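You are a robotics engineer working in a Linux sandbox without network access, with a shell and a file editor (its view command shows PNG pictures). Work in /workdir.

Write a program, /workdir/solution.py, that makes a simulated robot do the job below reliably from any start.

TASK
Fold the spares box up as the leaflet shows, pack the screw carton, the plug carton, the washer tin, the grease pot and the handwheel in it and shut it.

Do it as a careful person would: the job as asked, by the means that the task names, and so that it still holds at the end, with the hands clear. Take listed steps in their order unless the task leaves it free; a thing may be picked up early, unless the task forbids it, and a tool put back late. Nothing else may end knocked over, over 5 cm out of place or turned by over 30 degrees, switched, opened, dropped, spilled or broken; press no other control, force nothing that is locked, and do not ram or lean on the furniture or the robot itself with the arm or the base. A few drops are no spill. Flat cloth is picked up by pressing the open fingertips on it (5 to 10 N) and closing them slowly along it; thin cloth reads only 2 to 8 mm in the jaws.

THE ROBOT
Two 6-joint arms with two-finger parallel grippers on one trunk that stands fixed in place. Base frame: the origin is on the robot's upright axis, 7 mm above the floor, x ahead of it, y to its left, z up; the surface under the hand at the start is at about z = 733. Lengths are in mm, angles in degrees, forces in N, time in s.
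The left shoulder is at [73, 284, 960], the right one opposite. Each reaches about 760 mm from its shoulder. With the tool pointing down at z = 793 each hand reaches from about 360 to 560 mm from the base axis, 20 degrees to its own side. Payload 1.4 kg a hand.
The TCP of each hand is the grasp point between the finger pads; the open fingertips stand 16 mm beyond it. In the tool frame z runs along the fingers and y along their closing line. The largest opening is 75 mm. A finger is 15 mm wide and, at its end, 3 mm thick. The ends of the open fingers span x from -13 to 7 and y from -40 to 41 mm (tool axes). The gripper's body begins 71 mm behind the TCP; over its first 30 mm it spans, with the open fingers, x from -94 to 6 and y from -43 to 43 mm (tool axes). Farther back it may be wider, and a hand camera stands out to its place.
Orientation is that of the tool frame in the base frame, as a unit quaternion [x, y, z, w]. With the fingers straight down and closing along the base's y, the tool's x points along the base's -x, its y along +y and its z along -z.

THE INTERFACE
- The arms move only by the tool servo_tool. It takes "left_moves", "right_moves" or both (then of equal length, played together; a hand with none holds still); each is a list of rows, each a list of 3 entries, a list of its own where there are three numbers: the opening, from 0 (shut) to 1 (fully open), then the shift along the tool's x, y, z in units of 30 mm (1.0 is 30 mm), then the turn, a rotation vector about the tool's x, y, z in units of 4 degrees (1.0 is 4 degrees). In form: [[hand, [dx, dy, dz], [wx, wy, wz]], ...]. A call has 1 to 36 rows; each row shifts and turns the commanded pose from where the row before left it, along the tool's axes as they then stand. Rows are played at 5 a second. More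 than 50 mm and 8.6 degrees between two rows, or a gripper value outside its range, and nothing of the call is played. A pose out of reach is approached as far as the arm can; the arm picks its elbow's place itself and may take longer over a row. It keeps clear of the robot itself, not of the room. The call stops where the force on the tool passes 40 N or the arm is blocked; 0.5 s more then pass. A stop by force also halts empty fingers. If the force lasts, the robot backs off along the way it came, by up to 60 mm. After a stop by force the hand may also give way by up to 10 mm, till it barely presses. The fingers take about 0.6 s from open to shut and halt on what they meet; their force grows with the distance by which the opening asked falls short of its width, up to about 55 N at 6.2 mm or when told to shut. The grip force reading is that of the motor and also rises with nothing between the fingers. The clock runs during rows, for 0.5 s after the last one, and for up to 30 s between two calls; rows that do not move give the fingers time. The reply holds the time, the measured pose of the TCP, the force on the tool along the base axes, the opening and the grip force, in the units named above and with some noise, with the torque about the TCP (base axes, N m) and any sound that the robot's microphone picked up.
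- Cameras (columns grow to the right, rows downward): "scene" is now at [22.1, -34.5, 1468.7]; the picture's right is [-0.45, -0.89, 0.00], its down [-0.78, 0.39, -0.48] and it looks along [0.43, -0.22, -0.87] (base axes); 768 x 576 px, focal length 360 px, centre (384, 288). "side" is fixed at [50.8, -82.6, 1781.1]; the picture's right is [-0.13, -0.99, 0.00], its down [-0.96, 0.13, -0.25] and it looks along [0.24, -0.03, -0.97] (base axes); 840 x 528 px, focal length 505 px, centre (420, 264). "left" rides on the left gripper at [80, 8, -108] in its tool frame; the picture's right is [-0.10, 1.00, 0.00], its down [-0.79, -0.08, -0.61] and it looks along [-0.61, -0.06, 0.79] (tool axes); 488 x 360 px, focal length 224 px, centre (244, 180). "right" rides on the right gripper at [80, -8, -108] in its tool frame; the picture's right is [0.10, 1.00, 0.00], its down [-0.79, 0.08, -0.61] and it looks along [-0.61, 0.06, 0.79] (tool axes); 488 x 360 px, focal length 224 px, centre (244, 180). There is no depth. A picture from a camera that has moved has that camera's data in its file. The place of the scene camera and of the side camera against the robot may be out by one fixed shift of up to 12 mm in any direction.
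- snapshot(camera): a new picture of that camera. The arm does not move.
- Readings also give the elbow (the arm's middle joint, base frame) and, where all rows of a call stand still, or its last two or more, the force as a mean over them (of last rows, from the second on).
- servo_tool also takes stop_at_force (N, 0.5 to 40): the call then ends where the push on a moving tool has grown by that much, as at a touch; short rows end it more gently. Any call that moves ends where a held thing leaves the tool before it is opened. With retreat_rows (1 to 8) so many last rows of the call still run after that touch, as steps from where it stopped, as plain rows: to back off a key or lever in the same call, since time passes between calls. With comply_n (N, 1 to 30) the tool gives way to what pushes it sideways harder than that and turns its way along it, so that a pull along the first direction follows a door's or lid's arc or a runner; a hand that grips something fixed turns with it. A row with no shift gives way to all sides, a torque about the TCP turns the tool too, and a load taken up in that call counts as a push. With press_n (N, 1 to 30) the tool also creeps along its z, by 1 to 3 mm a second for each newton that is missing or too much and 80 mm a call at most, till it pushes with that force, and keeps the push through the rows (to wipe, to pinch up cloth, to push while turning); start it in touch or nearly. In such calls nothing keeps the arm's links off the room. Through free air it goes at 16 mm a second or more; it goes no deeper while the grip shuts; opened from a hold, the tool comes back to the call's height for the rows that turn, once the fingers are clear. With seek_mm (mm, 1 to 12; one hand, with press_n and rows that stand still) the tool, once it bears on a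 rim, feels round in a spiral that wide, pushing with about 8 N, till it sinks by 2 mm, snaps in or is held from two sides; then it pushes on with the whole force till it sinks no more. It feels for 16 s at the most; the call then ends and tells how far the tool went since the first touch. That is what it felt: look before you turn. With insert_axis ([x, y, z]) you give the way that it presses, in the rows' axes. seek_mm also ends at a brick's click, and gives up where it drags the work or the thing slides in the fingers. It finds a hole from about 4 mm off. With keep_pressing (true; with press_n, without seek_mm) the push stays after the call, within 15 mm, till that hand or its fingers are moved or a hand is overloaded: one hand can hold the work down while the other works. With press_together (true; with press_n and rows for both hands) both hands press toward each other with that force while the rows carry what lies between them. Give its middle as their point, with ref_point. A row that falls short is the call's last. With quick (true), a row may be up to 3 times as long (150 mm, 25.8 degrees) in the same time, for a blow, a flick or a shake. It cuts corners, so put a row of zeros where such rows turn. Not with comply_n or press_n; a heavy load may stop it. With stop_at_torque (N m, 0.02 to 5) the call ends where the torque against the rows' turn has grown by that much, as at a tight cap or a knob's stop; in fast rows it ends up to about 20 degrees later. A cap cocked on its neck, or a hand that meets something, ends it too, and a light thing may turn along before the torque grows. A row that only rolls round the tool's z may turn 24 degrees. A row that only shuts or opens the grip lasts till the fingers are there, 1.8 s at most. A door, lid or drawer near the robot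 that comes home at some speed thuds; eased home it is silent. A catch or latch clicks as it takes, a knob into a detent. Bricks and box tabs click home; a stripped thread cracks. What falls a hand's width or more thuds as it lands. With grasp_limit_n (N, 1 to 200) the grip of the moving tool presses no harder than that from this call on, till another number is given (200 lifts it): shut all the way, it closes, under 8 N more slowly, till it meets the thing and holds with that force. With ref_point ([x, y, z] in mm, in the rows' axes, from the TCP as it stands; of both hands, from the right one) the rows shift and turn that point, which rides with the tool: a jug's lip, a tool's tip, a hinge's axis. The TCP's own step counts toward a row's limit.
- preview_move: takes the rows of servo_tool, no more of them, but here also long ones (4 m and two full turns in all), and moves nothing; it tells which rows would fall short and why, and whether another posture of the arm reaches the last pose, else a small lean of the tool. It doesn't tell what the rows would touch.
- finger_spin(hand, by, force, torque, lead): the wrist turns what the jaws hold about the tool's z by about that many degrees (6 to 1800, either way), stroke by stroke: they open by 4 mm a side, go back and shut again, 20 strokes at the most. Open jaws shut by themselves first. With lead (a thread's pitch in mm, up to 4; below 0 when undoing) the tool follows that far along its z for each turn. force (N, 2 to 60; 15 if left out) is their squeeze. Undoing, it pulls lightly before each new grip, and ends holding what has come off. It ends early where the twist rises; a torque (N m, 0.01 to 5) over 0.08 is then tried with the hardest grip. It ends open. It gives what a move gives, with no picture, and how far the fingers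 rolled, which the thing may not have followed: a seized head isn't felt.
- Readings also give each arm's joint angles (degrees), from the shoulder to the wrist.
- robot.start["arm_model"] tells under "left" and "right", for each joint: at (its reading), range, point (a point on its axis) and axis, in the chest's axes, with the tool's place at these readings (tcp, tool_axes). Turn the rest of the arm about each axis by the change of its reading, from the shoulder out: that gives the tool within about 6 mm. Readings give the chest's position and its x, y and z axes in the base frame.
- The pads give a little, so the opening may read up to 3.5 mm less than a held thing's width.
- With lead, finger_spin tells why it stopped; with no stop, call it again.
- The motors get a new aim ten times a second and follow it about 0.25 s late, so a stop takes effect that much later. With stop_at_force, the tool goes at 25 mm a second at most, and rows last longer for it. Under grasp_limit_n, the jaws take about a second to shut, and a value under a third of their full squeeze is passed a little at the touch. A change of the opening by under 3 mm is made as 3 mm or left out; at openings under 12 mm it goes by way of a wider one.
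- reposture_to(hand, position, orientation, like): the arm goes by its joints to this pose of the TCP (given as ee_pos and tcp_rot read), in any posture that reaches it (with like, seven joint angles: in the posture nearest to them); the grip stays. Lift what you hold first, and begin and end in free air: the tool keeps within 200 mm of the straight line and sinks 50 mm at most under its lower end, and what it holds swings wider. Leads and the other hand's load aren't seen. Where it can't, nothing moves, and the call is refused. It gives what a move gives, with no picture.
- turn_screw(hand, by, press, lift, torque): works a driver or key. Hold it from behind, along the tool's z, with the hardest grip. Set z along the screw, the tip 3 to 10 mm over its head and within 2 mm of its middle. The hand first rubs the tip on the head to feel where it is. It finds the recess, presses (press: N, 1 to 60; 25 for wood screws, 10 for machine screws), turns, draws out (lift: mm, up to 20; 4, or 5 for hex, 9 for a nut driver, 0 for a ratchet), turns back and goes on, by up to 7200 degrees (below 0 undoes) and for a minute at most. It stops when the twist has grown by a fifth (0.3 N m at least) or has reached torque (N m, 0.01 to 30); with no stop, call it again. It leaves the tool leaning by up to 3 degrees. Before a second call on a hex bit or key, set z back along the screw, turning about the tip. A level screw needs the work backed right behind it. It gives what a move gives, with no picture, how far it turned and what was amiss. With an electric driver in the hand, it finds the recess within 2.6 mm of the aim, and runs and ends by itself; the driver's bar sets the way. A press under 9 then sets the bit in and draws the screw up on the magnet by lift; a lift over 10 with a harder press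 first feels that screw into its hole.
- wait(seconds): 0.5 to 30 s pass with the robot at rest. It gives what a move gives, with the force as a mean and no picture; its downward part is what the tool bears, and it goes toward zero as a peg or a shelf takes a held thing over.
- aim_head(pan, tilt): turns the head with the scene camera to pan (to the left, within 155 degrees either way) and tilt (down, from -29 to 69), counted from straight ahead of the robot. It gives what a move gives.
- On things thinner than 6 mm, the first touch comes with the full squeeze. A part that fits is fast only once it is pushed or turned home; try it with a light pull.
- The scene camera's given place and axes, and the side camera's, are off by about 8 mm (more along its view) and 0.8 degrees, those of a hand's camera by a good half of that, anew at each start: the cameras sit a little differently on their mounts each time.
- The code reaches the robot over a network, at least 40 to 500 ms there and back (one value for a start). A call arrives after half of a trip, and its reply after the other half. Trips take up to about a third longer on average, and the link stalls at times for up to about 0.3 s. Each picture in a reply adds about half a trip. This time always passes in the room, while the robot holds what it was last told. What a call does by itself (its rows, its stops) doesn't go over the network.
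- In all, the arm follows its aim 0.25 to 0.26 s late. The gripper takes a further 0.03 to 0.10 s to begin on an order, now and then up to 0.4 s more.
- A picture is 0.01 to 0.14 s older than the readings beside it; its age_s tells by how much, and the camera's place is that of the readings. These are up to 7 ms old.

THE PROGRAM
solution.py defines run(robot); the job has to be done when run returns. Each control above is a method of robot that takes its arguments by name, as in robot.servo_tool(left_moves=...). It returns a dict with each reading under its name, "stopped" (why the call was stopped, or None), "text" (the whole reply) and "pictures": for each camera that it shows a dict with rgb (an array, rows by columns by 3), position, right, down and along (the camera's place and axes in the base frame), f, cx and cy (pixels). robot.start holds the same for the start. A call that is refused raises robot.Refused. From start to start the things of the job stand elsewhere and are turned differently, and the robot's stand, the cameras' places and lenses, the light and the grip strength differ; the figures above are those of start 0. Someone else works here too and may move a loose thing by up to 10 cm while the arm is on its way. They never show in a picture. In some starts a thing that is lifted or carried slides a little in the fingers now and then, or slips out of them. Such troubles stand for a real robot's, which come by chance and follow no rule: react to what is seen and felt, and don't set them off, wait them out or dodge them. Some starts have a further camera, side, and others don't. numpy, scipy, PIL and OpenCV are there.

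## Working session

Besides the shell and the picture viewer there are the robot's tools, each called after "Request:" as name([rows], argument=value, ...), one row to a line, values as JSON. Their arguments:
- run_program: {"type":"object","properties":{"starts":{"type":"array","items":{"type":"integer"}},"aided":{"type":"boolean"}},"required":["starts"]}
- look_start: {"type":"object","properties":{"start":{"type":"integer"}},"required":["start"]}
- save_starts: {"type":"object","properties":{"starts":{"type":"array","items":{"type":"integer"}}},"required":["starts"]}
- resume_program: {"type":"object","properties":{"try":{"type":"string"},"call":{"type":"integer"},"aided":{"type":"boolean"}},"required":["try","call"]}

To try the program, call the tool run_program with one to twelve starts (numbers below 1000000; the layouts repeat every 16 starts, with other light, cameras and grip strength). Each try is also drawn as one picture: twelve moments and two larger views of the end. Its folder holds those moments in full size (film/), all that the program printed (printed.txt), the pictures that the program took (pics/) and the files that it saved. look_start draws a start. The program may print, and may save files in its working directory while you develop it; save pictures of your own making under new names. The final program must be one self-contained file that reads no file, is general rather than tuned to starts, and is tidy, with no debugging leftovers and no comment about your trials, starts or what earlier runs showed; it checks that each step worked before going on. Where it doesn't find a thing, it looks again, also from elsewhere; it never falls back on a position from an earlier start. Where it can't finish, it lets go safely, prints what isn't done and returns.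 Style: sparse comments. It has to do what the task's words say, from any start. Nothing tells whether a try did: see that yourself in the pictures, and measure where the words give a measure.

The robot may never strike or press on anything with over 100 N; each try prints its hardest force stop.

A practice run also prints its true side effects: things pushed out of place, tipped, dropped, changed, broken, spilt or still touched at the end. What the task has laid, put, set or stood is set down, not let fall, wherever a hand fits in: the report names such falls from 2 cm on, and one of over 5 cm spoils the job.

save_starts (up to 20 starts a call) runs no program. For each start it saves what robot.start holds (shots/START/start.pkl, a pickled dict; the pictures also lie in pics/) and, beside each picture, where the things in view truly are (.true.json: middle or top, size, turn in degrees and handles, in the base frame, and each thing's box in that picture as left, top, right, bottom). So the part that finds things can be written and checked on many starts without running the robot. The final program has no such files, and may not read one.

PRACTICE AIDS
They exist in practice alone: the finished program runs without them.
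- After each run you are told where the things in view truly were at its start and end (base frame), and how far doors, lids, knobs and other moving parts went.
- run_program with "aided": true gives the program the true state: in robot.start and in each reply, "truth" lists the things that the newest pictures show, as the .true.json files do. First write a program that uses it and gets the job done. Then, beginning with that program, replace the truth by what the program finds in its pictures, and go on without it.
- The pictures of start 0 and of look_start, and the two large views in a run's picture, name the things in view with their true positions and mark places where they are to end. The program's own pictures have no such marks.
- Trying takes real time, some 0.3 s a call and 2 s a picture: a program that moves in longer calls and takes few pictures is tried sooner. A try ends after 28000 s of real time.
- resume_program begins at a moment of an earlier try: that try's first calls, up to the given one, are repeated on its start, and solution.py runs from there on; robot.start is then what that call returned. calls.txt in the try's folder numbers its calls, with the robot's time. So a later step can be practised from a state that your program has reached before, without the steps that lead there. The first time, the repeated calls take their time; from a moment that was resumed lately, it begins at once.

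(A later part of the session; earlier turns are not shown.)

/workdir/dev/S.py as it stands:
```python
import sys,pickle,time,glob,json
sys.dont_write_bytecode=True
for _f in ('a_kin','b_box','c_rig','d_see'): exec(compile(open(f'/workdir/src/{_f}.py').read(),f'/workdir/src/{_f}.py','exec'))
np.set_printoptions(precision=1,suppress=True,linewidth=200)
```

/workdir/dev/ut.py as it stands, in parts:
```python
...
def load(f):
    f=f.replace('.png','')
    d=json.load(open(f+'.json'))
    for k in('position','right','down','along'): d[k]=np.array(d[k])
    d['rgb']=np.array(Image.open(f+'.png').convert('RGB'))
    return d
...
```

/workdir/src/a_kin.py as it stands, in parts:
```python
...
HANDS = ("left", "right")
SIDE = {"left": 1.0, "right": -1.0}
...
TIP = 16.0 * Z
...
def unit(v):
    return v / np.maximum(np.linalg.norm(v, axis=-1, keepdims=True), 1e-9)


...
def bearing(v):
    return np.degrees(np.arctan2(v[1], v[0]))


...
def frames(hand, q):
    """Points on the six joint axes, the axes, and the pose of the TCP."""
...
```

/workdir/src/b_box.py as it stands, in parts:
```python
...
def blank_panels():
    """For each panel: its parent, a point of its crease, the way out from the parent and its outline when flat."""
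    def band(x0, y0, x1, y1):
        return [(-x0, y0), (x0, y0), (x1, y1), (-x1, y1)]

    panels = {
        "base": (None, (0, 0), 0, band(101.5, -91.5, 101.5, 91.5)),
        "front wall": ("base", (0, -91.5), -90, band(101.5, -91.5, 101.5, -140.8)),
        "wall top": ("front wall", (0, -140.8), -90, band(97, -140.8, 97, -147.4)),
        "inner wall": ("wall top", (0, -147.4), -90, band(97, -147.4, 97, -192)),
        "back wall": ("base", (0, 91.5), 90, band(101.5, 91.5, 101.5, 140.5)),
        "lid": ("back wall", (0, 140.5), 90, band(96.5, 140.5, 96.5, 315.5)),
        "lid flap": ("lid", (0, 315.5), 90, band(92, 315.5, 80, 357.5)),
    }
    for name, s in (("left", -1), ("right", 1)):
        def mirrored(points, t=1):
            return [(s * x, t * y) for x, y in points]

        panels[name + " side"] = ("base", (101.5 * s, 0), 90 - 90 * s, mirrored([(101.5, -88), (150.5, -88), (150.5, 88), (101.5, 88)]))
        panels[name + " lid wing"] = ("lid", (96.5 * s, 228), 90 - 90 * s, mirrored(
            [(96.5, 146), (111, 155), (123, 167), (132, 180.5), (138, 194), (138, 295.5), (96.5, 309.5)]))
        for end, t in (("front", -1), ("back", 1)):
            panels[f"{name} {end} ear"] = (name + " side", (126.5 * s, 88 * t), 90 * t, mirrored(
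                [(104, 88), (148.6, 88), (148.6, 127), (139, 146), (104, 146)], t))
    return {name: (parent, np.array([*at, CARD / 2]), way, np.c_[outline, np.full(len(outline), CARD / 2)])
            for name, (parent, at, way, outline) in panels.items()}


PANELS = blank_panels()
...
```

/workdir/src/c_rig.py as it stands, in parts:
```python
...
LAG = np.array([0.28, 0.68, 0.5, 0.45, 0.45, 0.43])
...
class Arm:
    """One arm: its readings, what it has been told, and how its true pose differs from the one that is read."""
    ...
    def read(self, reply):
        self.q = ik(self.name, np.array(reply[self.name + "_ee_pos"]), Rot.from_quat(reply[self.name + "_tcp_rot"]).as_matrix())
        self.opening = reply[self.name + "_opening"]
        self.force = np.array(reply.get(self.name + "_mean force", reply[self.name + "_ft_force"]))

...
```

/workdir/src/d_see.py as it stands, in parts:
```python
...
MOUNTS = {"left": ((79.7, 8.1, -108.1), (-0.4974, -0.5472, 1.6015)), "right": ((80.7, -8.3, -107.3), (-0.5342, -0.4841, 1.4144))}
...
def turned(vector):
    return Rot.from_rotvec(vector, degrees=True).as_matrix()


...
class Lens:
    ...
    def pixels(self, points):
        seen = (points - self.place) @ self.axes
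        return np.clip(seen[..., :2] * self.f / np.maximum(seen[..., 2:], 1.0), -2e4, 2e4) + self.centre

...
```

```bash
cd /workdir/src; sed -i 's/(np.abs(self.warm - 0.115) < 0.06) & (np.abs(self.golden - 0.15) < 0.095)/(np.abs(self.warm - 0.095) < 0.05) \& (np.abs(self.golden - 0.135) < 0.08)/; s/(np.abs(self.warm) < 0.045) & (g > 95)/(np.abs(self.warm + 0.005) < 0.04) \& (g > 95)/' d_see.py; cd ../dev; python3 u1.py >/dev/null; cat > u3.py <<'E'
from S import *
out=pickle.load(open('u1.pkl','rb'))
G={'turn':(3,.6),'f':(1,1.5),'mount':(3,.7),'off':(6,4),'shift':(3,10),'tilt':(2,1),'gain':(6,.03),'back':(6,1),'grav':(5,3),'tool':(3,5),'sin':(12,2)}
def grav(h,q):
    P,A,p,R=frames(h,q); ms=[((P[1]+P[2])/2,1.4,2),((P[2]+P[3])/2,1.,3),((P[3]+P[4])/2,.45,4),(p+R@(-44,0,-120),1.,6)]
    return np.array([sum(np.cross(A[j],c-P[j])[2]*-m*.0098 for c,m,k in ms if j<k) for j in range(1,6)])/[8,8,1,1,1]
for use in (['turn','f','mount','off'],['turn','f','mount','off','shift'],*[['turn','f','mount','off','shift',k] for k in ('tilt','gain','back','grav','sin')],['turn','f','mount','off','shift','back','grav']):
  print(use[3:],end=' ')
  for s,(box,D) in out.items():
    for h in HANDS:
        E=[d for d in D if d['h']==h and d['n']>35]; mt=np.median([d['mount'] for d in E],0)
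        Q=np.array([d['q'] for d in E]); LD=np.array([d['lead']/LAG for d in E]); GV=np.array([grav(h,q) for q in Q])
        I=np.concatenate([np.full(d['n'],i) for i,d in enumerate(E)]); Pn,Tg,N=(np.vstack([d['m'][k] for d in E]) for k in range(3)); p0=E[0]['p']
        sig=np.concatenate([np.full(*G[k]) for k in use])
        def un(x):
            v={k:np.zeros(n) for k,(n,_) in G.items()};i=0
            for k in use: v[k]=x[i:i+G[k][0]]*G[k][1];i+=G[k][0]
            return v
        def cams(x):
            v=un(x); q=Q+v['off']+(Q-Q.mean(0))*v['gain']+LD*v['back']+np.c_[0*Q[:,0],GV*v['grav']]+np.sin(np.radians(Q))*v['sin'][:6]+np.cos(np.radians(Q))*v['sin'][6:]
            p,R=frames(h,q)[2:]; B=turned([*v['tilt'],0]); o=np.array([60,300*SIDE[h],960]); p=(p-o)@B.T+o+v['shift']; R=B@R
            return p+R@(MOUNTS[h][0]+mt+v['mount']),R@turned(v['turn'])@Rot.from_rotvec(MOUNTS[h][1]).as_matrix(),p0['f']*(1+v['f'][0]/100),p+R@TIP
        def px(C,R,f,k=slice(None)):
            Yc=np.einsum('ni,nij->nj',Pn[k]-C,R); return ((Yc[:,:2]/Yc[:,2:]*f+(p0['cx']-.5,p0['cy']-.5)-Tg[k])*N[k]).sum(1)
        def res(x):
            C,R,f,_=cams(x); return np.r_[px(C[I],R[I],f),x]
        o=least_squares(res,np.zeros(len(sig)),loss='soft_l1',f_scale=1)
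        C,R,f,tip=cams(o.x); er=[]
        for i in range(len(E)):
            k=I==i
            y=least_squares(lambda y:np.r_[px(tip[i]+y[:3]+turned(y[3:])@(C[i]-tip[i]),np.array([turned(y[3:])@R[i]]*k.sum()),f,k)/.3,y/[3,3,3,1,1,1]],np.zeros(6),loss='soft_l1').x; er.append(np.linalg.norm(y[:3]))
        print('%.2f %.1f/%.1f'%(np.median(abs(o.fun)),np.median(er),np.percentile(er,90)),end=' | ')
        if len(use)>6: print('\n  ',s,h,{k:un(o.x)[k].round(2).tolist() for k in use})
  print()
E
time python3 u3.py
```

```text
['off'] 1.29 8.7/13.4 | 0.83 6.8/11.3 | 1.42 7.2/9.5 | 0.85 3.3/5.1 | 0.54 1.9/4.3 | 0.97 6.9/12.3 | 0.42 2.7/5.8 | 0.67 2.0/5.6 | 
['off', 'shift'] 0.47 2.3/3.9 | 0.53 4.3/12.0 | 0.84 4.0/5.5 | 0.51 2.2/4.1 | 0.50 1.8/3.9 | 0.31 2.1/6.3 | 0.36 2.5/5.0 | 0.48 2.3/3.4 | 
['off', 'shift', 'tilt'] 0.46 2.2/3.6 | 0.51 3.5/11.5 | 0.47 1.9/4.1 | 0.37 1.6/3.9 | 0.36 1.3/3.2 | 0.30 2.3/7.4 | 0.34 1.8/3.7 | 0.42 2.2/3.8 | 
['off', 'shift', 'gain'] 0.37 2.0/3.2 | 0.47 2.7/11.0 | 0.61 3.8/5.6 | 0.30 1.3/2.6 | 0.39 1.5/3.0 | 0.29 1.8/5.4 | 0.32 1.5/4.3 | 0.40 1.7/3.7 | 
['off', 'shift', 'back'] 0.31 1.6/4.2 | 0.33 3.1/10.1 | 0.67 3.8/5.5 | 0.25 1.7/3.7 | 0.33 1.3/3.1 | 0.26 1.7/5.4 | 0.27 1.3/4.5 | 0.34 1.5/3.0 | 
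['off', 'shift', 'grav'] 0.40 1.9/4.0 | 0.50 3.6/11.1 | 0.69 3.6/5.5 | 0.31 1.5/2.6 | 0.41 1.5/3.1 | 0.26 2.1/5.3 | 0.34 1.6/4.4 | 0.36 1.6/3.8 | 
['off', 'shift', 'sin'] 0.32 2.0/3.3 | 0.41 2.6/11.3 | 0.56 3.3/5.7 | 0.30 1.2/2.4 | 0.36 1.4/2.9 | 0.30 1.9/5.3 | 0.29 1.6/4.3 | 0.29 1.6/3.3 | 
['off', 'shift', 'back', 'grav'] 0.23 1.9/3.6 | 
   5 left {'turn': [0.02, -0.45, -0.0], 'f': [-1.26], 'mount': [-0.68, -0.04, -1.14], 'off': [-0.02, -1.62, 1.49, 3.85, 0.74, 0.72], 'shift': [20.97, -2.31, -5.93], 'back': [-0.14, -0.08, -0.02, -0.03, -0.08, -0.03], 'grav': [0.92, -0.36, 0.43, -0.07, 0.0]}
0.32 3.1/9.6 | 
   5 right {'turn': [-0.04, 0.02, -0.09], 'f': [-0.33], 'mount': [-0.52, 0.07, -1.73], 'off': [-0.61, 1.42, -2.65, 6.31, -1.16, -0.54], 'shift': [13.45, -6.3, -4.62], 'back': [-0.23, -0.08, 0.01, -0.01, -0.01, -0.16], 'grav': [0.15, -0.31, 0.78, -1.03, 0.0]}
0.58 3.7/5.9 | 
   12 left {'turn': [-0.27, -0.51, 0.37], 'f': [1.02], 'mount': [3.38, -0.19, -0.01], 'off': [-0.43, -2.01, 1.29, -6.64, 1.29, 7.99], 'shift': [-18.24, 0.83, 9.94], 'back': [-0.11, -0.04, 0.02, 0.09, -0.13, -0.07], 'grav': [1.3, 2.12, 0.9, 1.31, 0.0]}
0.22 1.4/2.4 | 
   12 right {'turn': [0.08, -0.03, 0.02], 'f': [-0.18], 'mount': [-0.64, 0.03, -0.17], 'off': [-0.03, -1.73, 0.97, -3.62, 0.16, 0.35], 'shift': [-12.17, 2.29, 0.78], 'back': [-0.15, -0.02, -0.04, -0.05, -0.06, 0.04], 'grav': [0.76, 0.19, 0.62, 1.43, 0.0]}
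0.22 1.1/2.6 | 
   19 left {'turn': [0.68, -0.18, -0.41], 'f': [-0.44], 'mount': [0.13, 0.25, -1.42], 'off': [-0.25, -1.52, -0.43, 0.77, 0.77, -1.63], 'shift': [0.12, -3.18, -5.67], 'back': [-0.16, -0.04, -0.03, -0.05, -0.05, -0.05], 'grav': [0.86, 0.83, 0.94, 1.04, 0.0]}
0.27 2.0/4.6 | 
   19 right {'turn': [0.13, 0.23, 0.11], 'f': [0.6], 'mount': [-0.74, -0.0, -2.97], 'off': [0.23, -2.17, 0.25, -4.03, 0.7, 1.59], 'shift': [-17.92, -2.21, -6.14], 'back': [-0.1, 0.0, 0.04, 0.01, -0.07, -0.1], 'grav': [0.97, 0.42, 0.63, 0.58, 0.0]}
0.20 1.1/4.3 | 
   26 left {'turn': [-0.6, -0.16, 0.43], 'f': [-0.26], 'mount': [-0.28, -0.21, -0.36], 'off': [0.04, -1.8, 2.65, 0.48, 0.52, -1.09], 'shift': [3.55, -2.5, -2.24], 'back': [-0.19, 0.03, -0.05, -0.01, -0.05, -0.04], 'grav': [0.99, -3.29, 1.57, 0.85, 0.0]}
0.26 1.3/3.4 | 
   26 right {'turn': [0.25, 0.02, -0.06], 'f': [0.59], 'mount': [0.46, -0.04, -0.89], 'off': [-0.7, 0.39, -1.06, -0.01, -0.4, -4.03], 'shift': [0.25, 2.11, 1.36], 'back': [-0.1, -0.02, 0.01, -0.03, 0.03, -0.01], 'grav': [0.08, 2.27, 0.68, 0.14, 0.0]}

real	0m17.625s
user	0m28.480s
sys	0m0.135s
```

```bash
cd /workdir/dev; python3 - <<'E'
s=open('u3.py').read()
s=s.replace("'tilt':(2,1)","'tilt':(2,3),'tr':(2,3),'link':(3,3)")
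s=s.replace("R=B@R\n","R=B@R; p=p+R@v['tool']; R=R@turned([*v['tr'],0]); PP=frames(h,q)[0]; p=p+sum(unit(PP[:,k+2]-PP[:,k+1])*v['link'][k] for k in range(3))\n")
s=s.replace("q=Q+v['off']","q=Q+LD*(-.15,-.03,-.02,-.02,-.06,-.05)+np.c_[0*Q[:,0],GV*.8]+v['off']")
i=s.index("for use in"); j=s.index("\n",i)
s=s[:i]+"for use in [['turn','f','mount','off']+k.split() for k in ('shift','tool','tool tr','shift tool','shift tilt','shift tilt tool tr','shift link','shift tilt tool tr link grav gain')]:"+s[j:]
s=s.replace("if len(use)>6: print('\\n  ',s,h,{k:un(o.x)[k].round(2).tolist() for k in use})","if use[-3:]==['tilt','tool','tr']: print('\\n  ',s,h,*[k+str(un(o.x)[k]) for k in use])")
open('u3.py','w').write(s)
E
python3 u3.py; python3 -c "
from S import *
for s in (5,12):
    d=pickle.load(open(f'../shots/{s}/start.pkl','rb'))
    for h in HANDS: print(Arm(h,d).q-np.delete(d[h+'_joint angles'],2))
"
```

```text
['off', 'shift'] 0.30 1.8/3.4 | 0.43 3.1/11.2 | 0.59 3.6/5.0 | 0.26 1.1/2.4 | 0.23 1.1/2.5 | 0.31 2.1/4.9 | 0.22 1.6/4.3 | 0.31 1.6/3.2 | 
['off', 'tool'] 1.23 7.6/11.6 | 0.84 5.5/9.3 | 1.50 6.9/9.4 | 0.61 2.7/5.1 | 0.30 1.6/3.5 | 0.95 6.2/12.0 | 0.34 3.2/5.6 | 0.59 2.6/5.4 | 
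['off', 'tool', 'tr'] 1.20 7.6/11.6 | 0.83 5.5/9.3 | 1.48 7.0/9.4 | 0.61 2.7/5.1 | 0.30 1.6/3.5 | 0.94 6.2/12.0 | 0.33 3.2/5.6 | 0.60 2.6/5.4 | 
['off', 'shift', 'tool'] 0.30 1.7/3.5 | 0.43 3.1/11.1 | 0.57 3.5/5.6 | 0.27 1.2/2.4 | 0.23 1.1/2.5 | 0.31 2.1/4.8 | 0.21 1.6/4.3 | 0.31 1.5/3.2 | 
['off', 'shift', 'tilt'] 0.24 1.6/3.3 | 0.43 1.5/10.6 | 0.46 2.2/4.1 | 0.27 1.0/2.5 | 0.20 0.9/2.5 | 0.34 1.8/5.1 | 0.15 0.9/3.4 | 0.31 1.7/3.1 | 
['off', 'shift', 'tilt', 'tool', 'tr'] 0.23 1.7/3.3 | 
   5 left turn[ 0.  -0.1 -0. ] f[-0.9] mount[-0.  0. -0.] off[-0.  -1.   0.5  3.9  0.8  0.7] shift[18.1 -3.3 -6. ] tilt[ 0.1 -0.7] tool[-1.4  0.2 -0.9] tr[ 0.2 -0.2]
0.41 1.5/10.5 | 
   5 right turn[-0. -0. -0.] f[1.1] mount[ 0.   0.  -0.1] off[-0.5  0.4 -1.9  6.4 -0.5 -0.7] shift[17.9 -3.7 -9.7] tilt[ 1.6 -0.3] tool[ 1.4  0.2 -3.2] tr[-0.  0.]
0.45 2.0/4.7 | 
   12 left turn[ 0.  -0.  -0.1] f[0.8] mount[ 0.  -0.  -0.1] off[-0.3 -0.4  0.4 -5.3  1.1  7.7] shift[-22.2   1.3   0.9] tilt[ 0.2 -1.2] tool[ 1.9 -0.1 -3.3] tr[-0.  -0.4]
0.27 1.0/2.5 | 
   12 right turn[ 0. -0.  0.] f[0.1] mount[-0. -0. -0.] off[-0.  -1.6  0.5 -3.6  0.2  0.4] shift[-13.4   1.3  -0.8] tilt[ 0.1 -0.2] tool[-0.5 -0.2 -0.4] tr[ 0. -0.]
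0.19 0.9/2.5 | 
   19 left turn[ 0.  -0.1  0. ] f[-0.3] mount[-0.   0.  -0.1] off[-0.1 -1.1 -0.3  0.6  0.7 -1.1] shift[-0.2 -3.4 -6.6] tilt[ 0.2 -0.4] tool[-0.3  0.1 -3. ] tr[ 0.8 -0. ]
0.33 1.9/4.9 | 
   19 right turn[ 0. -0.  0.] f[0.3] mount[-0. -0. -0.] off[ 0.2 -2.  -0.2 -4.1  0.5  1.7] shift[-18.6  -3.6  -4. ] tilt[-0.4  0.1] tool[-1.  -0.2 -0.7] tr[0.2 0.3]
0.15 1.0/3.4 | 
   26 left turn[-0.  -0.1  0. ] f[-0.6] mount[-0.  0. -0.] off[-0.1 -0.5  0.4 -0.2  0.2 -1.6] shift[ 1.1 -2.7 -1.2] tilt[ 0.2 -0.9] tool[-1.2  0.3 -1.4] tr[-0.5 -0. ]
0.30 1.7/3.1 | 
   26 right turn[ 0. -0. -0.] f[-0.3] mount[-0. -0.  0.] off[-0.5 -1.8  0.6  0.5 -0.7 -3.8] shift[ 4.   5.3 -4.4] tilt[-0.3 -0.3] tool[-0.6 -0.7  0. ] tr[0.1 0.1]

['off', 'shift', 'link'] 0.27 1.8/3.7 | 0.37 2.1/11.0 | 0.62 3.4/4.8 | 0.20 1.1/2.4 | 0.22 1.0/2.5 | 0.28 2.4/4.3 | 0.23 1.6/4.3 | 0.28 1.8/3.1 | 
['off', 'shift', 'tilt', 'tool', 'tr', 'link', 'grav', 'gain'] 0.17 1.4/3.1 | 0.25 2.2/10.1 | 0.26 1.8/6.2 | 0.16 1.1/2.9 | 0.15 0.9/2.4 | 0.28 2.1/4.2 | 0.13 1.2/3.6 | 0.20 1.5/3.0 | 
[-0.  -0.   0.  -0.  -0.   0.1]
[ 0.  -0.1  0.2 -0.1  0.   0. ]
[ 0.   0.1 -0.1  0.1  0.   0. ]
[-0.1  0.1 -0.1 -0.  -0.1 -0.2]
```

```bash
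cd /workdir/dev; cat > u4.py <<'E'
from S import *
out=pickle.load(open('u1.pkl','rb')); names=list(PANELS); A={}
for s,(box,D) in out.items():
    pts,outs,_=rim(box)
    for d in D:
        if d['n']<45: continue
        P,tg,n=d['m']; l=d['lens']; sc=((l.pixels(P+outs[d['idx']])-l.pixels(P))*n).sum(1)
        for i,e in zip(d['idx'],-d['res']/sc):
            p=RIM_POINT[i];o=RIM_OUT[i]; k=(names[RIM_PANEL[i]].replace('left ','').replace('right ',''),round(bearing(o*(np.sign(p[0]) or 1,1,1))))
            if k==('inner wall',-90): k+=(int(abs(p[0])),)
            A.setdefault(k,[]).append(e)
for k,v in sorted(A.items()): print(k,len(v),np.percentile(v,[25,50,75]),end='; ')
E
python3 u4.py; python3 - <<'E'
s=open('u3.py').read()
s=s.replace("'tr':(2,3)","'tr':(2,3),'sgn':(5,.5),'cxy':(3,3)")
s=s.replace("+np.c_[0*Q[:,0],GV*v['grav']]","+np.c_[0*Q[:,0],GV*v['grav']+np.tanh(GV/.05)*v['sgn']]")
i=s.index("for use in"); j=s.index("\n",i)
s=s[:i]+"for use in [['turn','f','mount','off']+k.split() for k in ('shift tool sgn',)]:"+s[j:]
s=s.replace("if use[-3:]==['tilt','tool','tr']: print('\\n  ',s,h,*[k+str(un(o.x)[k]) for k in use])","print('\\n  ',s,h,un(o.x)['sgn'].round(2).tolist(),np.array(er),[round(np.median(abs(o.fun[:len(I)][I==i])),1).item() for i in range(len(E))])")
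open('u3.py','w').write(s)
E
python3 u3.py
```

```text
('back ear', 0) 214 [-0.1  0.   0.2]; ('back ear', 27) 103 [-0.2 -0.1  0.2]; ('back ear', 90) 107 [-0.1  0.1  0.4]; ('front ear', -90) 526 [-0.1 -0.   0.1]; ('front ear', -27) 158 [-0.3 -0.2 -0. ]; ('front ear', 0) 625 [-0.1 -0.   0.1]; ('front ear', 180) 2 [0.  0.1 0.1]; ('front wall', -90) 3 [0.3 0.8 1. ]; ('inner wall', -90, 0) 72 [-0.1  0.   0. ]; ('inner wall', -90, 7) 127 [-0.1 -0.   0.1]; ('inner wall', -90, 14) 136 [-0.1 -0.   0.1]; ('inner wall', -90, 21) 130 [-0.1  0.   0.1]; ('inner wall', -90, 28) 136 [-0.1  0.   0.1]; ('inner wall', -90, 35) 122 [-0.   0.1  0.2]; ('inner wall', -90, 43) 11 [0.9 1.7 1.9]; ('inner wall', -90, 50) 5 [1.1 1.1 1.4]; ('inner wall', -90, 57) 4 [0.8 1.6 2.3]; ('inner wall', -90, 64) 8 [0.8 1.9 2.3]; ('inner wall', -90, 71) 17 [0.2 0.5 0.7]; ('inner wall', -90, 79) 121 [-0.1  0.   0.1]; ('inner wall', -90, 86) 116 [-0.1  0.   0.1]; ('inner wall', -90, 93) 98 [-0.1 -0.   0. ]; ('inner wall', 0) 307 [-0.1  0.   0.2]; ('lid', 0) 9 [0.1 0.3 1. ]; ('lid', 90) 5 [-0.6 -0.   0.2]; ('lid flap', 16) 28 [-0.3 -0.1  0.1]; ('lid flap', 90) 20 [-0.7 -0.1  0.3]; ('lid wing', -58) 2 [-0.  0.  0.]; ('lid wing', -45) 23 [-0.   0.1  0.2]; ('lid wing', -34) 49 [-0.2 -0.   0.1]; ('lid wing', -24) 51 [-0.3 -0.1  0. ]; ('lid wing', 0) 306 [-0.2 -0.   0.2]; ('lid wing', 71) 52 [-0.8 -0.3  0.1]; ('side', -90) 2 [0.2 0.3 0.4]; ('side', 0) 2491 [-0.1  0.   0.1]; ('side', 90) 7 [0.2 0.5 2.1]; ['off', 'shift', 'tool', 'sgn'] 0.28 1.8/3.7 | 
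   5 left [-0.02, 0.01, 0.02, 0.07, 0.0] [4.  2.9 0.2 2.3 1.8 1.2 1.6 2.7 1.7 0.7 1.  1.8 2.8 3.2 1.7 4.6 3.6 1.5 1. ] [0.4, 0.5, 0.2, 0.2, 0.2, 0.2, 0.2, 0.3, 0.5, 0.3, 0.3, 0.2, 0.4, 0.3, 0.3, 0.5, 0.3, 0.2, 0.3]
0.35 2.9/10.8 | 
   5 right [-0.02, -0.03, 0.05, -0.19, 0.0] [ 2.   7.8  2.1  2.9  2.1  3.6  2.2  3.1  2.6  6.4 16.4  2.3  1.   3.6  3.7  2.4 15.4] [0.3, 0.4, 0.4, 0.5, 0.2, 0.8, 0.3, 0.2, 0.4, 0.5, 0.3, 0.2, 1.0, 0.3, 0.1, 0.6, 1.2]
0.58 3.7/5.3 | 
   12 left [-0.01, 0.02, 0.19, 0.24, 0.0] [2.  4.4 2.7 1.8 1.7 2.  4.3 3.3 8.8 5.2 4.5 4.6 4.  0.8 4.  4.  2.6 3.3 6.2 1.2] [0.5, 1.9, 1.1, 0.4, 0.5, 0.7, 0.3, 1.8, 1.5, 0.4, 0.3, 0.7, 0.4, 0.8, 0.4, 1.1, 0.8, 0.3, 0.8, 1.0]
0.23 1.3/2.4 | 
   12 right [-0.03, 0.01, -0.03, 0.1, 0.0] [1.  1.6 1.8 0.6 1.2 0.5 2.3 1.8 4.2 0.8 2.4 0.3 0.5 0.5 1.7 0.8 1.3 0.9 2.1 2.4] [0.4, 0.2, 0.6, 0.5, 0.1, 0.1, 0.2, 0.1, 0.5, 0.4, 0.1, 0.1, 0.5, 0.1, 0.2, 0.2, 0.2, 0.3, 0.7, 0.5]
0.22 1.0/2.5 | 
   19 left [-0.02, -0.0, 0.03, 0.04, 0.0] [0.4 0.7 1.2 1.  0.8 0.3 0.4 2.2 1.  2.1 1.  2.2 3.2 1.6 0.3 1.4 0.4 3. ] [0.3, 0.4, 0.2, 0.2, 0.2, 0.3, 0.1, 0.2, 0.1, 0.4, 0.1, 0.5, 0.5, 0.2, 0.2, 0.3, 0.1, 0.4]
0.33 2.2/4.8 | 
   19 right [-0.02, -0.01, 0.11, 0.0, 0.0] [4.4 4.6 2.4 3.4 2.3 3.3 7.4 1.3 2.1 2.1 1.1 0.8 6.4 1.6 1.9 1.1 2.1 3.4 1.  4.4] [0.5, 0.3, 0.4, 0.7, 0.7, 0.4, 8.1, 0.5, 0.3, 0.3, 0.3, 0.2, 0.1, 0.5, 0.1, 0.3, 0.2, 0.2, 0.4, 0.3]
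0.20 1.6/4.2 | 
   26 left [-0.02, 0.02, -0.0, -0.02, 0.0] [1.1 4.  1.5 1.3 0.5 6.3 2.9 1.  1.7 1.9] [0.1, 0.3, 0.2, 0.3, 0.3, 0.2, 0.4, 0.2, 0.2, 0.2]
0.28 1.6/3.2 | 
   26 right [-0.02, 0.01, 0.06, 0.02, 0.0] [1.8 1.  1.3 1.2 0.7 2.9 2.4 0.7 1.3 1.6 1.6 3.  3.3 1.6 0.9 3.8] [0.3, 0.5, 0.2, 0.2, 0.2, 0.3, 0.2, 0.5, 0.2, 0.3, 0.4, 0.5, 0.3, 0.4, 0.2, 0.2]
```

```bash
cd /workdir; ls; ls src dev runs | head -120; wc -l src/*.py; cat src/mk.sh
```

```text
dev
pics
runs
shots
solution.py
src
start0
v
dev:
S.py
c12.txt
cal_fit.pkl
dry.py
e1.py
e_lift.py
g1.py
g2.py
g3.py
guard.pkl
guard2.pkl
kin.py
lib0.py
mont.py
rig0.py
show.sh
t1.py
t10.py
t2.py
t3.py
t4.py
t5.py
t6.py
t7.py
t8.py
t8b.py
t9.py
u1.pkl
u1.py
u2.py
u3.py
u4.py
ut.py
vis0.py

runs:
002_start0
003_start0
004_start0
004_start12
005_start0
006_start0
007_start0
008_start12
009_start0
010_start12
011_start12
012_start12
013_start12
014_start0
015_start0
016_start0
017_start0
018_start12
019_start12
020_start0
021_start12
022_start12
023_start12
024_start12
025_start12
026_start12
027_start12
028_start12
029_start12
029_start19
029_start2
029_start26
029_start5

src:
a_kin.py
b_box.py
c_rig.py
d_see.py
e_job.py
mk.sh
x1.py
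x2.py
x3.py
x4.py
x5.py
x6.py
x_lib.py
x_practice.py
  141 src/a_kin.py
   76 src/b_box.py
  264 src/c_rig.py
  141 src/d_see.py
  154 src/e_job.py
   73 src/x1.py
   28 src/x2.py
   34 src/x3.py
   86 src/x4.py
    9 src/x5.py
   24 src/x6.py
   18 src/x_lib.py
   49 src/x_practice.py
 1097 total
cd /workdir/src; cat a_kin.py b_box.py c_rig.py "$@" > ../solution.py
```

```bash
cd /workdir; cat src/a_kin.py src/b_box.py
```

```text
"""Folds the spares box, packs the five spares in it and shuts it. Lengths in mm, angles in degrees."""
from contextlib import contextmanager
from itertools import product

import cv2
import numpy as np
from scipy.ndimage import map_coordinates
from scipy.optimize import least_squares
from scipy.sparse.csgraph import dijkstra
from scipy.spatial.transform import Rotation as Rot


class Failed(Exception):
    """A step could not be done."""


# ---------------------------------------------------------------- kinematics

HANDS = ("left", "right")
SIDE = {"left": 1.0, "right": -1.0}
OTHER = {"left": "right", "right": "left"}
X, Y, Z = np.eye(3)
DOWN = np.diag([-1.0, 1.0, -1.0])
TIP = 16.0 * Z
OPEN = 75.0
Q_LOW = np.array([-148.0, -88, 20, -88, 2, -118])
Q_HIGH = np.array([173.0, 118, 175, 88, 178, 118])


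def unit(v):
    return v / np.maximum(np.linalg.norm(v, axis=-1, keepdims=True), 1e-9)


def rot(axis, deg):
    return Rot.from_rotvec(np.multiply.outer(np.radians(deg), axis)).as_matrix()


def heading(deg):
    return np.array([np.cos(np.radians(deg)), np.sin(np.radians(deg)), 0.0])


def bearing(v):
    return np.degrees(np.arctan2(v[1], v[0]))


def wrap(deg, period=360.0):
    return (deg + period / 2) % period - period / 2


def leaning(yaw, toward=0.0, lean=0.0):
    """The tool down and turned by yaw, its fingers then swung toward a bearing."""
    return rot(heading(toward - 90), lean) @ rot(Z, yaw) @ DOWN


def ik(hand, p, R):
    """Joint angles for poses of the TCP; the elbow's is out of range where the arm is too short."""
    s = SIDE[hand]
    w = p - 166.2 * R[..., 2] - 44.0 * R[..., 0] - (60.0, 300.0 * s, 960.0)
    pan = np.arctan2(w[..., 1], w[..., 0])
    L = rot(Z, -np.degrees(pan)) @ R
    swing = np.arcsin(np.clip(L[..., 1, 2], -1, 1))
    dip = np.pi / 2 - np.arctan2(L[..., 0, 2], -L[..., 2, 2])
    roll = np.arctan2(L[..., 1, 0], L[..., 1, 1])
    r = np.hypot(w[..., 0], w[..., 1]) - 20.0 - 74.0 * np.cos(dip)
    h = w[..., 2] + 74.0 * np.sin(dip)
    upper, fore, kink = 264.0, np.hypot(245.0, 60.0), np.arctan2(60.0, 245.0)
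    stretch = (r * r + h * h - upper ** 2 - fore ** 2) / (2 * upper * fore)
    bend = np.arccos(np.clip(stretch, -1, 1))
    q2 = np.arctan2(r, h) - np.arctan2(fore * np.sin(bend), upper + fore * np.cos(bend))
    q3 = bend + kink - np.maximum(stretch - 1, 0)
    return np.degrees(np.stack([-s * pan, q2, q3, dip - q2 - q3 + np.pi / 2, np.pi / 2 + s * swing, -s * roll], -1))


def frames(hand, q):
    """Points on the six joint axes, the axes, and the pose of the TCP."""
    s = SIDE[hand]
    R = rot(Z, -s * q[..., 0])
    points = [0 * R[..., 0] + (60.0, 300.0 * s, 960.0)]
    axes = [-s * R[..., 2]] + [R[..., 1]] * 3
    for link, turn in (((20.0, 0, 0), q[..., 1]), ((0, 0, 264.0), q[..., 2] - 90), ((245.0, 0, 60.0), q[..., 3])):
        points.append(points[-1] + R @ link)
        R = R @ rot(Y, turn)
    points += [points[-1] + 74.0 * R[..., 0]] * 2
    axes.append(s * R[..., 2])
    R = R @ rot(Z, s * (q[..., 4] - 90))
    axes.append(-s * R[..., 0])
    R = R @ rot(X, -s * q[..., 5]) @ np.array([[0, 0, 1.0], [0, 1, 0], [-1, 0, 0]])
    return np.stack(points, -2), np.stack(axes, -2), points[-1] + R @ (44.0, 0, 166.2), R


# Balls (x, y, z, radius) in the tool frame that cover a finger, and the gripper with its camera.
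FINGER_BALLS = np.array([(1, 1.5, 11, 5), (0, 3, 0, 6), (-11, 3, 0, 6), (-2, 5, -16, 8), (-20, 5, -16, 8),
                         (-4, 8, -34, 10), (-30, 8, -34, 10), (-2, 14, -54, 12), (-34, 14, -62, 13),
                         (-59, 9, -51, 14), (-85, 15, -62, 12)], float)
BODY_BALLS = np.array([(x, y, -83, 14 if y else 19) for x in (-10, -44, -79) for y in (-30, 0, 30)]
                      + [(-44, 0, -115, 32), (-43, 0, -160, 34), (10, 8, -116, 12), (46, 8, -118, 16), (85, 8, -121, 18)], float)
PADS = 14


def arm_balls(hand, q, width):
    """Centres and radii of the balls that cover an arm in each posture; the first PADS are the fingers' ends."""
    points, axes, p, R = frames(hand, q)
    fingers = np.repeat(FINGER_BALLS, 2, 0)
    sign = np.resize([1.0, -1.0], len(fingers))
    fingers[:, 1] *= sign
    tool = np.vstack([fingers, BODY_BALLS * (1, SIDE[hand], 1, 1)])
    spread = np.r_[sign, np.zeros(len(BODY_BALLS))] * np.reshape(width, (-1, 1)) / 2
    centres = [p[:, None] + (tool[:, :3] + spread[..., None] * Y) @ R.transpose(0, 2, 1)]
    links = [(points[:, 4] + SIDE[hand] * axes[:, 4] * d, 37) for d in (22, 70)]
    links += [(points[:, 3], 46), ((points[:, 3] + points[:, 4]) / 2 + SIDE[hand] * axes[:, 4] * 55, 30)]
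    links += [(points[:, 3] + (points[:, 2] - points[:, 3]) * t, 34 + 12 * t) for t in np.linspace(0.15, 1, 7)]
    links += [(points[:, 2] + (points[:, 1] - points[:, 2]) * t, 42) for t in (0.15, 0.3, 0.45, 0.6)]
    centres += [c[:, None] for c, _ in links]
    return np.concatenate(centres, 1), np.r_[tool[:, 3], [r for _, r in links]]


def block(origin, axes, low, high):
    low, high = np.minimum(low, high), np.maximum(low, high)
    return origin + axes @ (low + high) / 2, axes, (high - low) / 2


def block_gaps(centres, radii, blocks):
    gaps = np.full(centres.shape[:-1], 999.0)
    for middle, axes, half in blocks:
        d = np.abs((centres - middle) @ axes) - half
        out = np.maximum(d, 0)
        deep = np.maximum(np.maximum(d[..., 0], d[..., 1]), d[..., 2])
        gaps = np.minimum(gaps, np.sqrt(np.einsum("...i,...i", out, out)) + np.minimum(deep, 0))
    return gaps - radii


def ball_gaps(a, b, radii):
    """The gap between two arms for each pair of their postures."""
    u, v = a.reshape(-1, 3), b.reshape(-1, 3)
    d = np.sqrt(np.maximum((u * u).sum(1)[:, None] + (v * v).sum(1) - 2 * u @ v.T, 0))
    return ((d.reshape(len(a), len(radii), len(b), -1) - radii).min(3) - radii[:, None]).min(1)


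TRUNK = [block(0 * Z, np.eye(3), low, high) for low, high in (
    ((-65, -410, 792), (164, 410, 856)), ((-70, -45, 0), (45, 45, 1500)),
    ((-20, 225, 850), (125, 375, 1050)), ((-20, -225, 850), (125, -375, 1050)))]

# ---------------------------------------------------------------- the box

CARD = 3.0


def blank_panels():
    """For each panel: its parent, a point of its crease, the way out from the parent and its outline when flat."""
    def band(x0, y0, x1, y1):
        return [(-x0, y0), (x0, y0), (x1, y1), (-x1, y1)]

    panels = {
        "base": (None, (0, 0), 0, band(101.5, -91.5, 101.5, 91.5)),
        "front wall": ("base", (0, -91.5), -90, band(101.5, -91.5, 101.5, -140.8)),
        "wall top": ("front wall", (0, -140.8), -90, band(97, -140.8, 97, -147.4)),
        "inner wall": ("wall top", (0, -147.4), -90, band(97, -147.4, 97, -192)),
        "back wall": ("base", (0, 91.5), 90, band(101.5, 91.5, 101.5, 140.5)),
        "lid": ("back wall", (0, 140.5), 90, band(96.5, 140.5, 96.5, 315.5)),
        "lid flap": ("lid", (0, 315.5), 90, band(92, 315.5, 80, 357.5)),
    }
    for name, s in (("left", -1), ("right", 1)):
        def mirrored(points, t=1):
            return [(s * x, t * y) for x, y in points]

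        panels[name + " side"] = ("base", (101.5 * s, 0), 90 - 90 * s, mirrored([(101.5, -88), (150.5, -88), (150.5, 88), (101.5, 88)]))
        panels[name + " lid wing"] = ("lid", (96.5 * s, 228), 90 - 90 * s, mirrored(
            [(96.5, 146), (111, 155), (123, 167), (132, 180.5), (138, 194), (138, 295.5), (96.5, 309.5)]))
        for end, t in (("front", -1), ("back", 1)):
            panels[f"{name} {end} ear"] = (name + " side", (126.5 * s, 88 * t), 90 * t, mirrored(
                [(104, 88), (148.6, 88), (148.6, 127), (139, 146), (104, 146)], t))
    return {name: (parent, np.array([*at, CARD / 2]), way, np.c_[outline, np.full(len(outline), CARD / 2)])
            for name, (parent, at, way, outline) in panels.items()}


PANELS = blank_panels()


class Box:
    """The place of the box and the angles of its creases. Its x points to the right side, its y to the back."""

    def __init__(self, centre, yaw, angles=None):
        self.centre, self.yaw, self.axes = np.array(centre, float), yaw, rot(Z, yaw)
        self.angles = dict(angles or dict.fromkeys(PANELS, 0.0))

    def moved(self, centre, yaw):
        return Box(centre, yaw, self.angles)

    def folded(self, angles):
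        return Box(self.centre, self.yaw, {**self.angles, **angles})

    def at(self, x, y, z):
        return self.centre + self.axes @ (x, y, z)

    def pose(self, name):
        """Shift and turn that take a panel from the flat drawing to where it is."""
        parent, pivot, way, _ = PANELS[name]
        if parent is None:
            return self.centre, self.axes
        o, M = self.pose(parent)
        turn = rot(heading(way - 90), self.angles[name])
        return o + M @ (pivot - turn @ pivot), M @ turn

    def crease(self, name):
        """A crease's middle and axes: x out of the parent panel, y along the crease, z to the inside of the box."""
        parent, pivot, way, _ = PANELS[name]
        o, M = self.pose(parent)
        return o + M @ pivot, M @ rot(Z, way)

    def outline(self, name):
        o, M = self.pose(name)
        return o + PANELS[name][3] @ M.T

    def blocks(self, without=()):
        return [block(*self.pose(name), flat.min(0) - Z * CARD / 2, flat.max(0) + Z * CARD / 2)
                for name, (_, _, _, flat) in PANELS.items() if name not in without]
```

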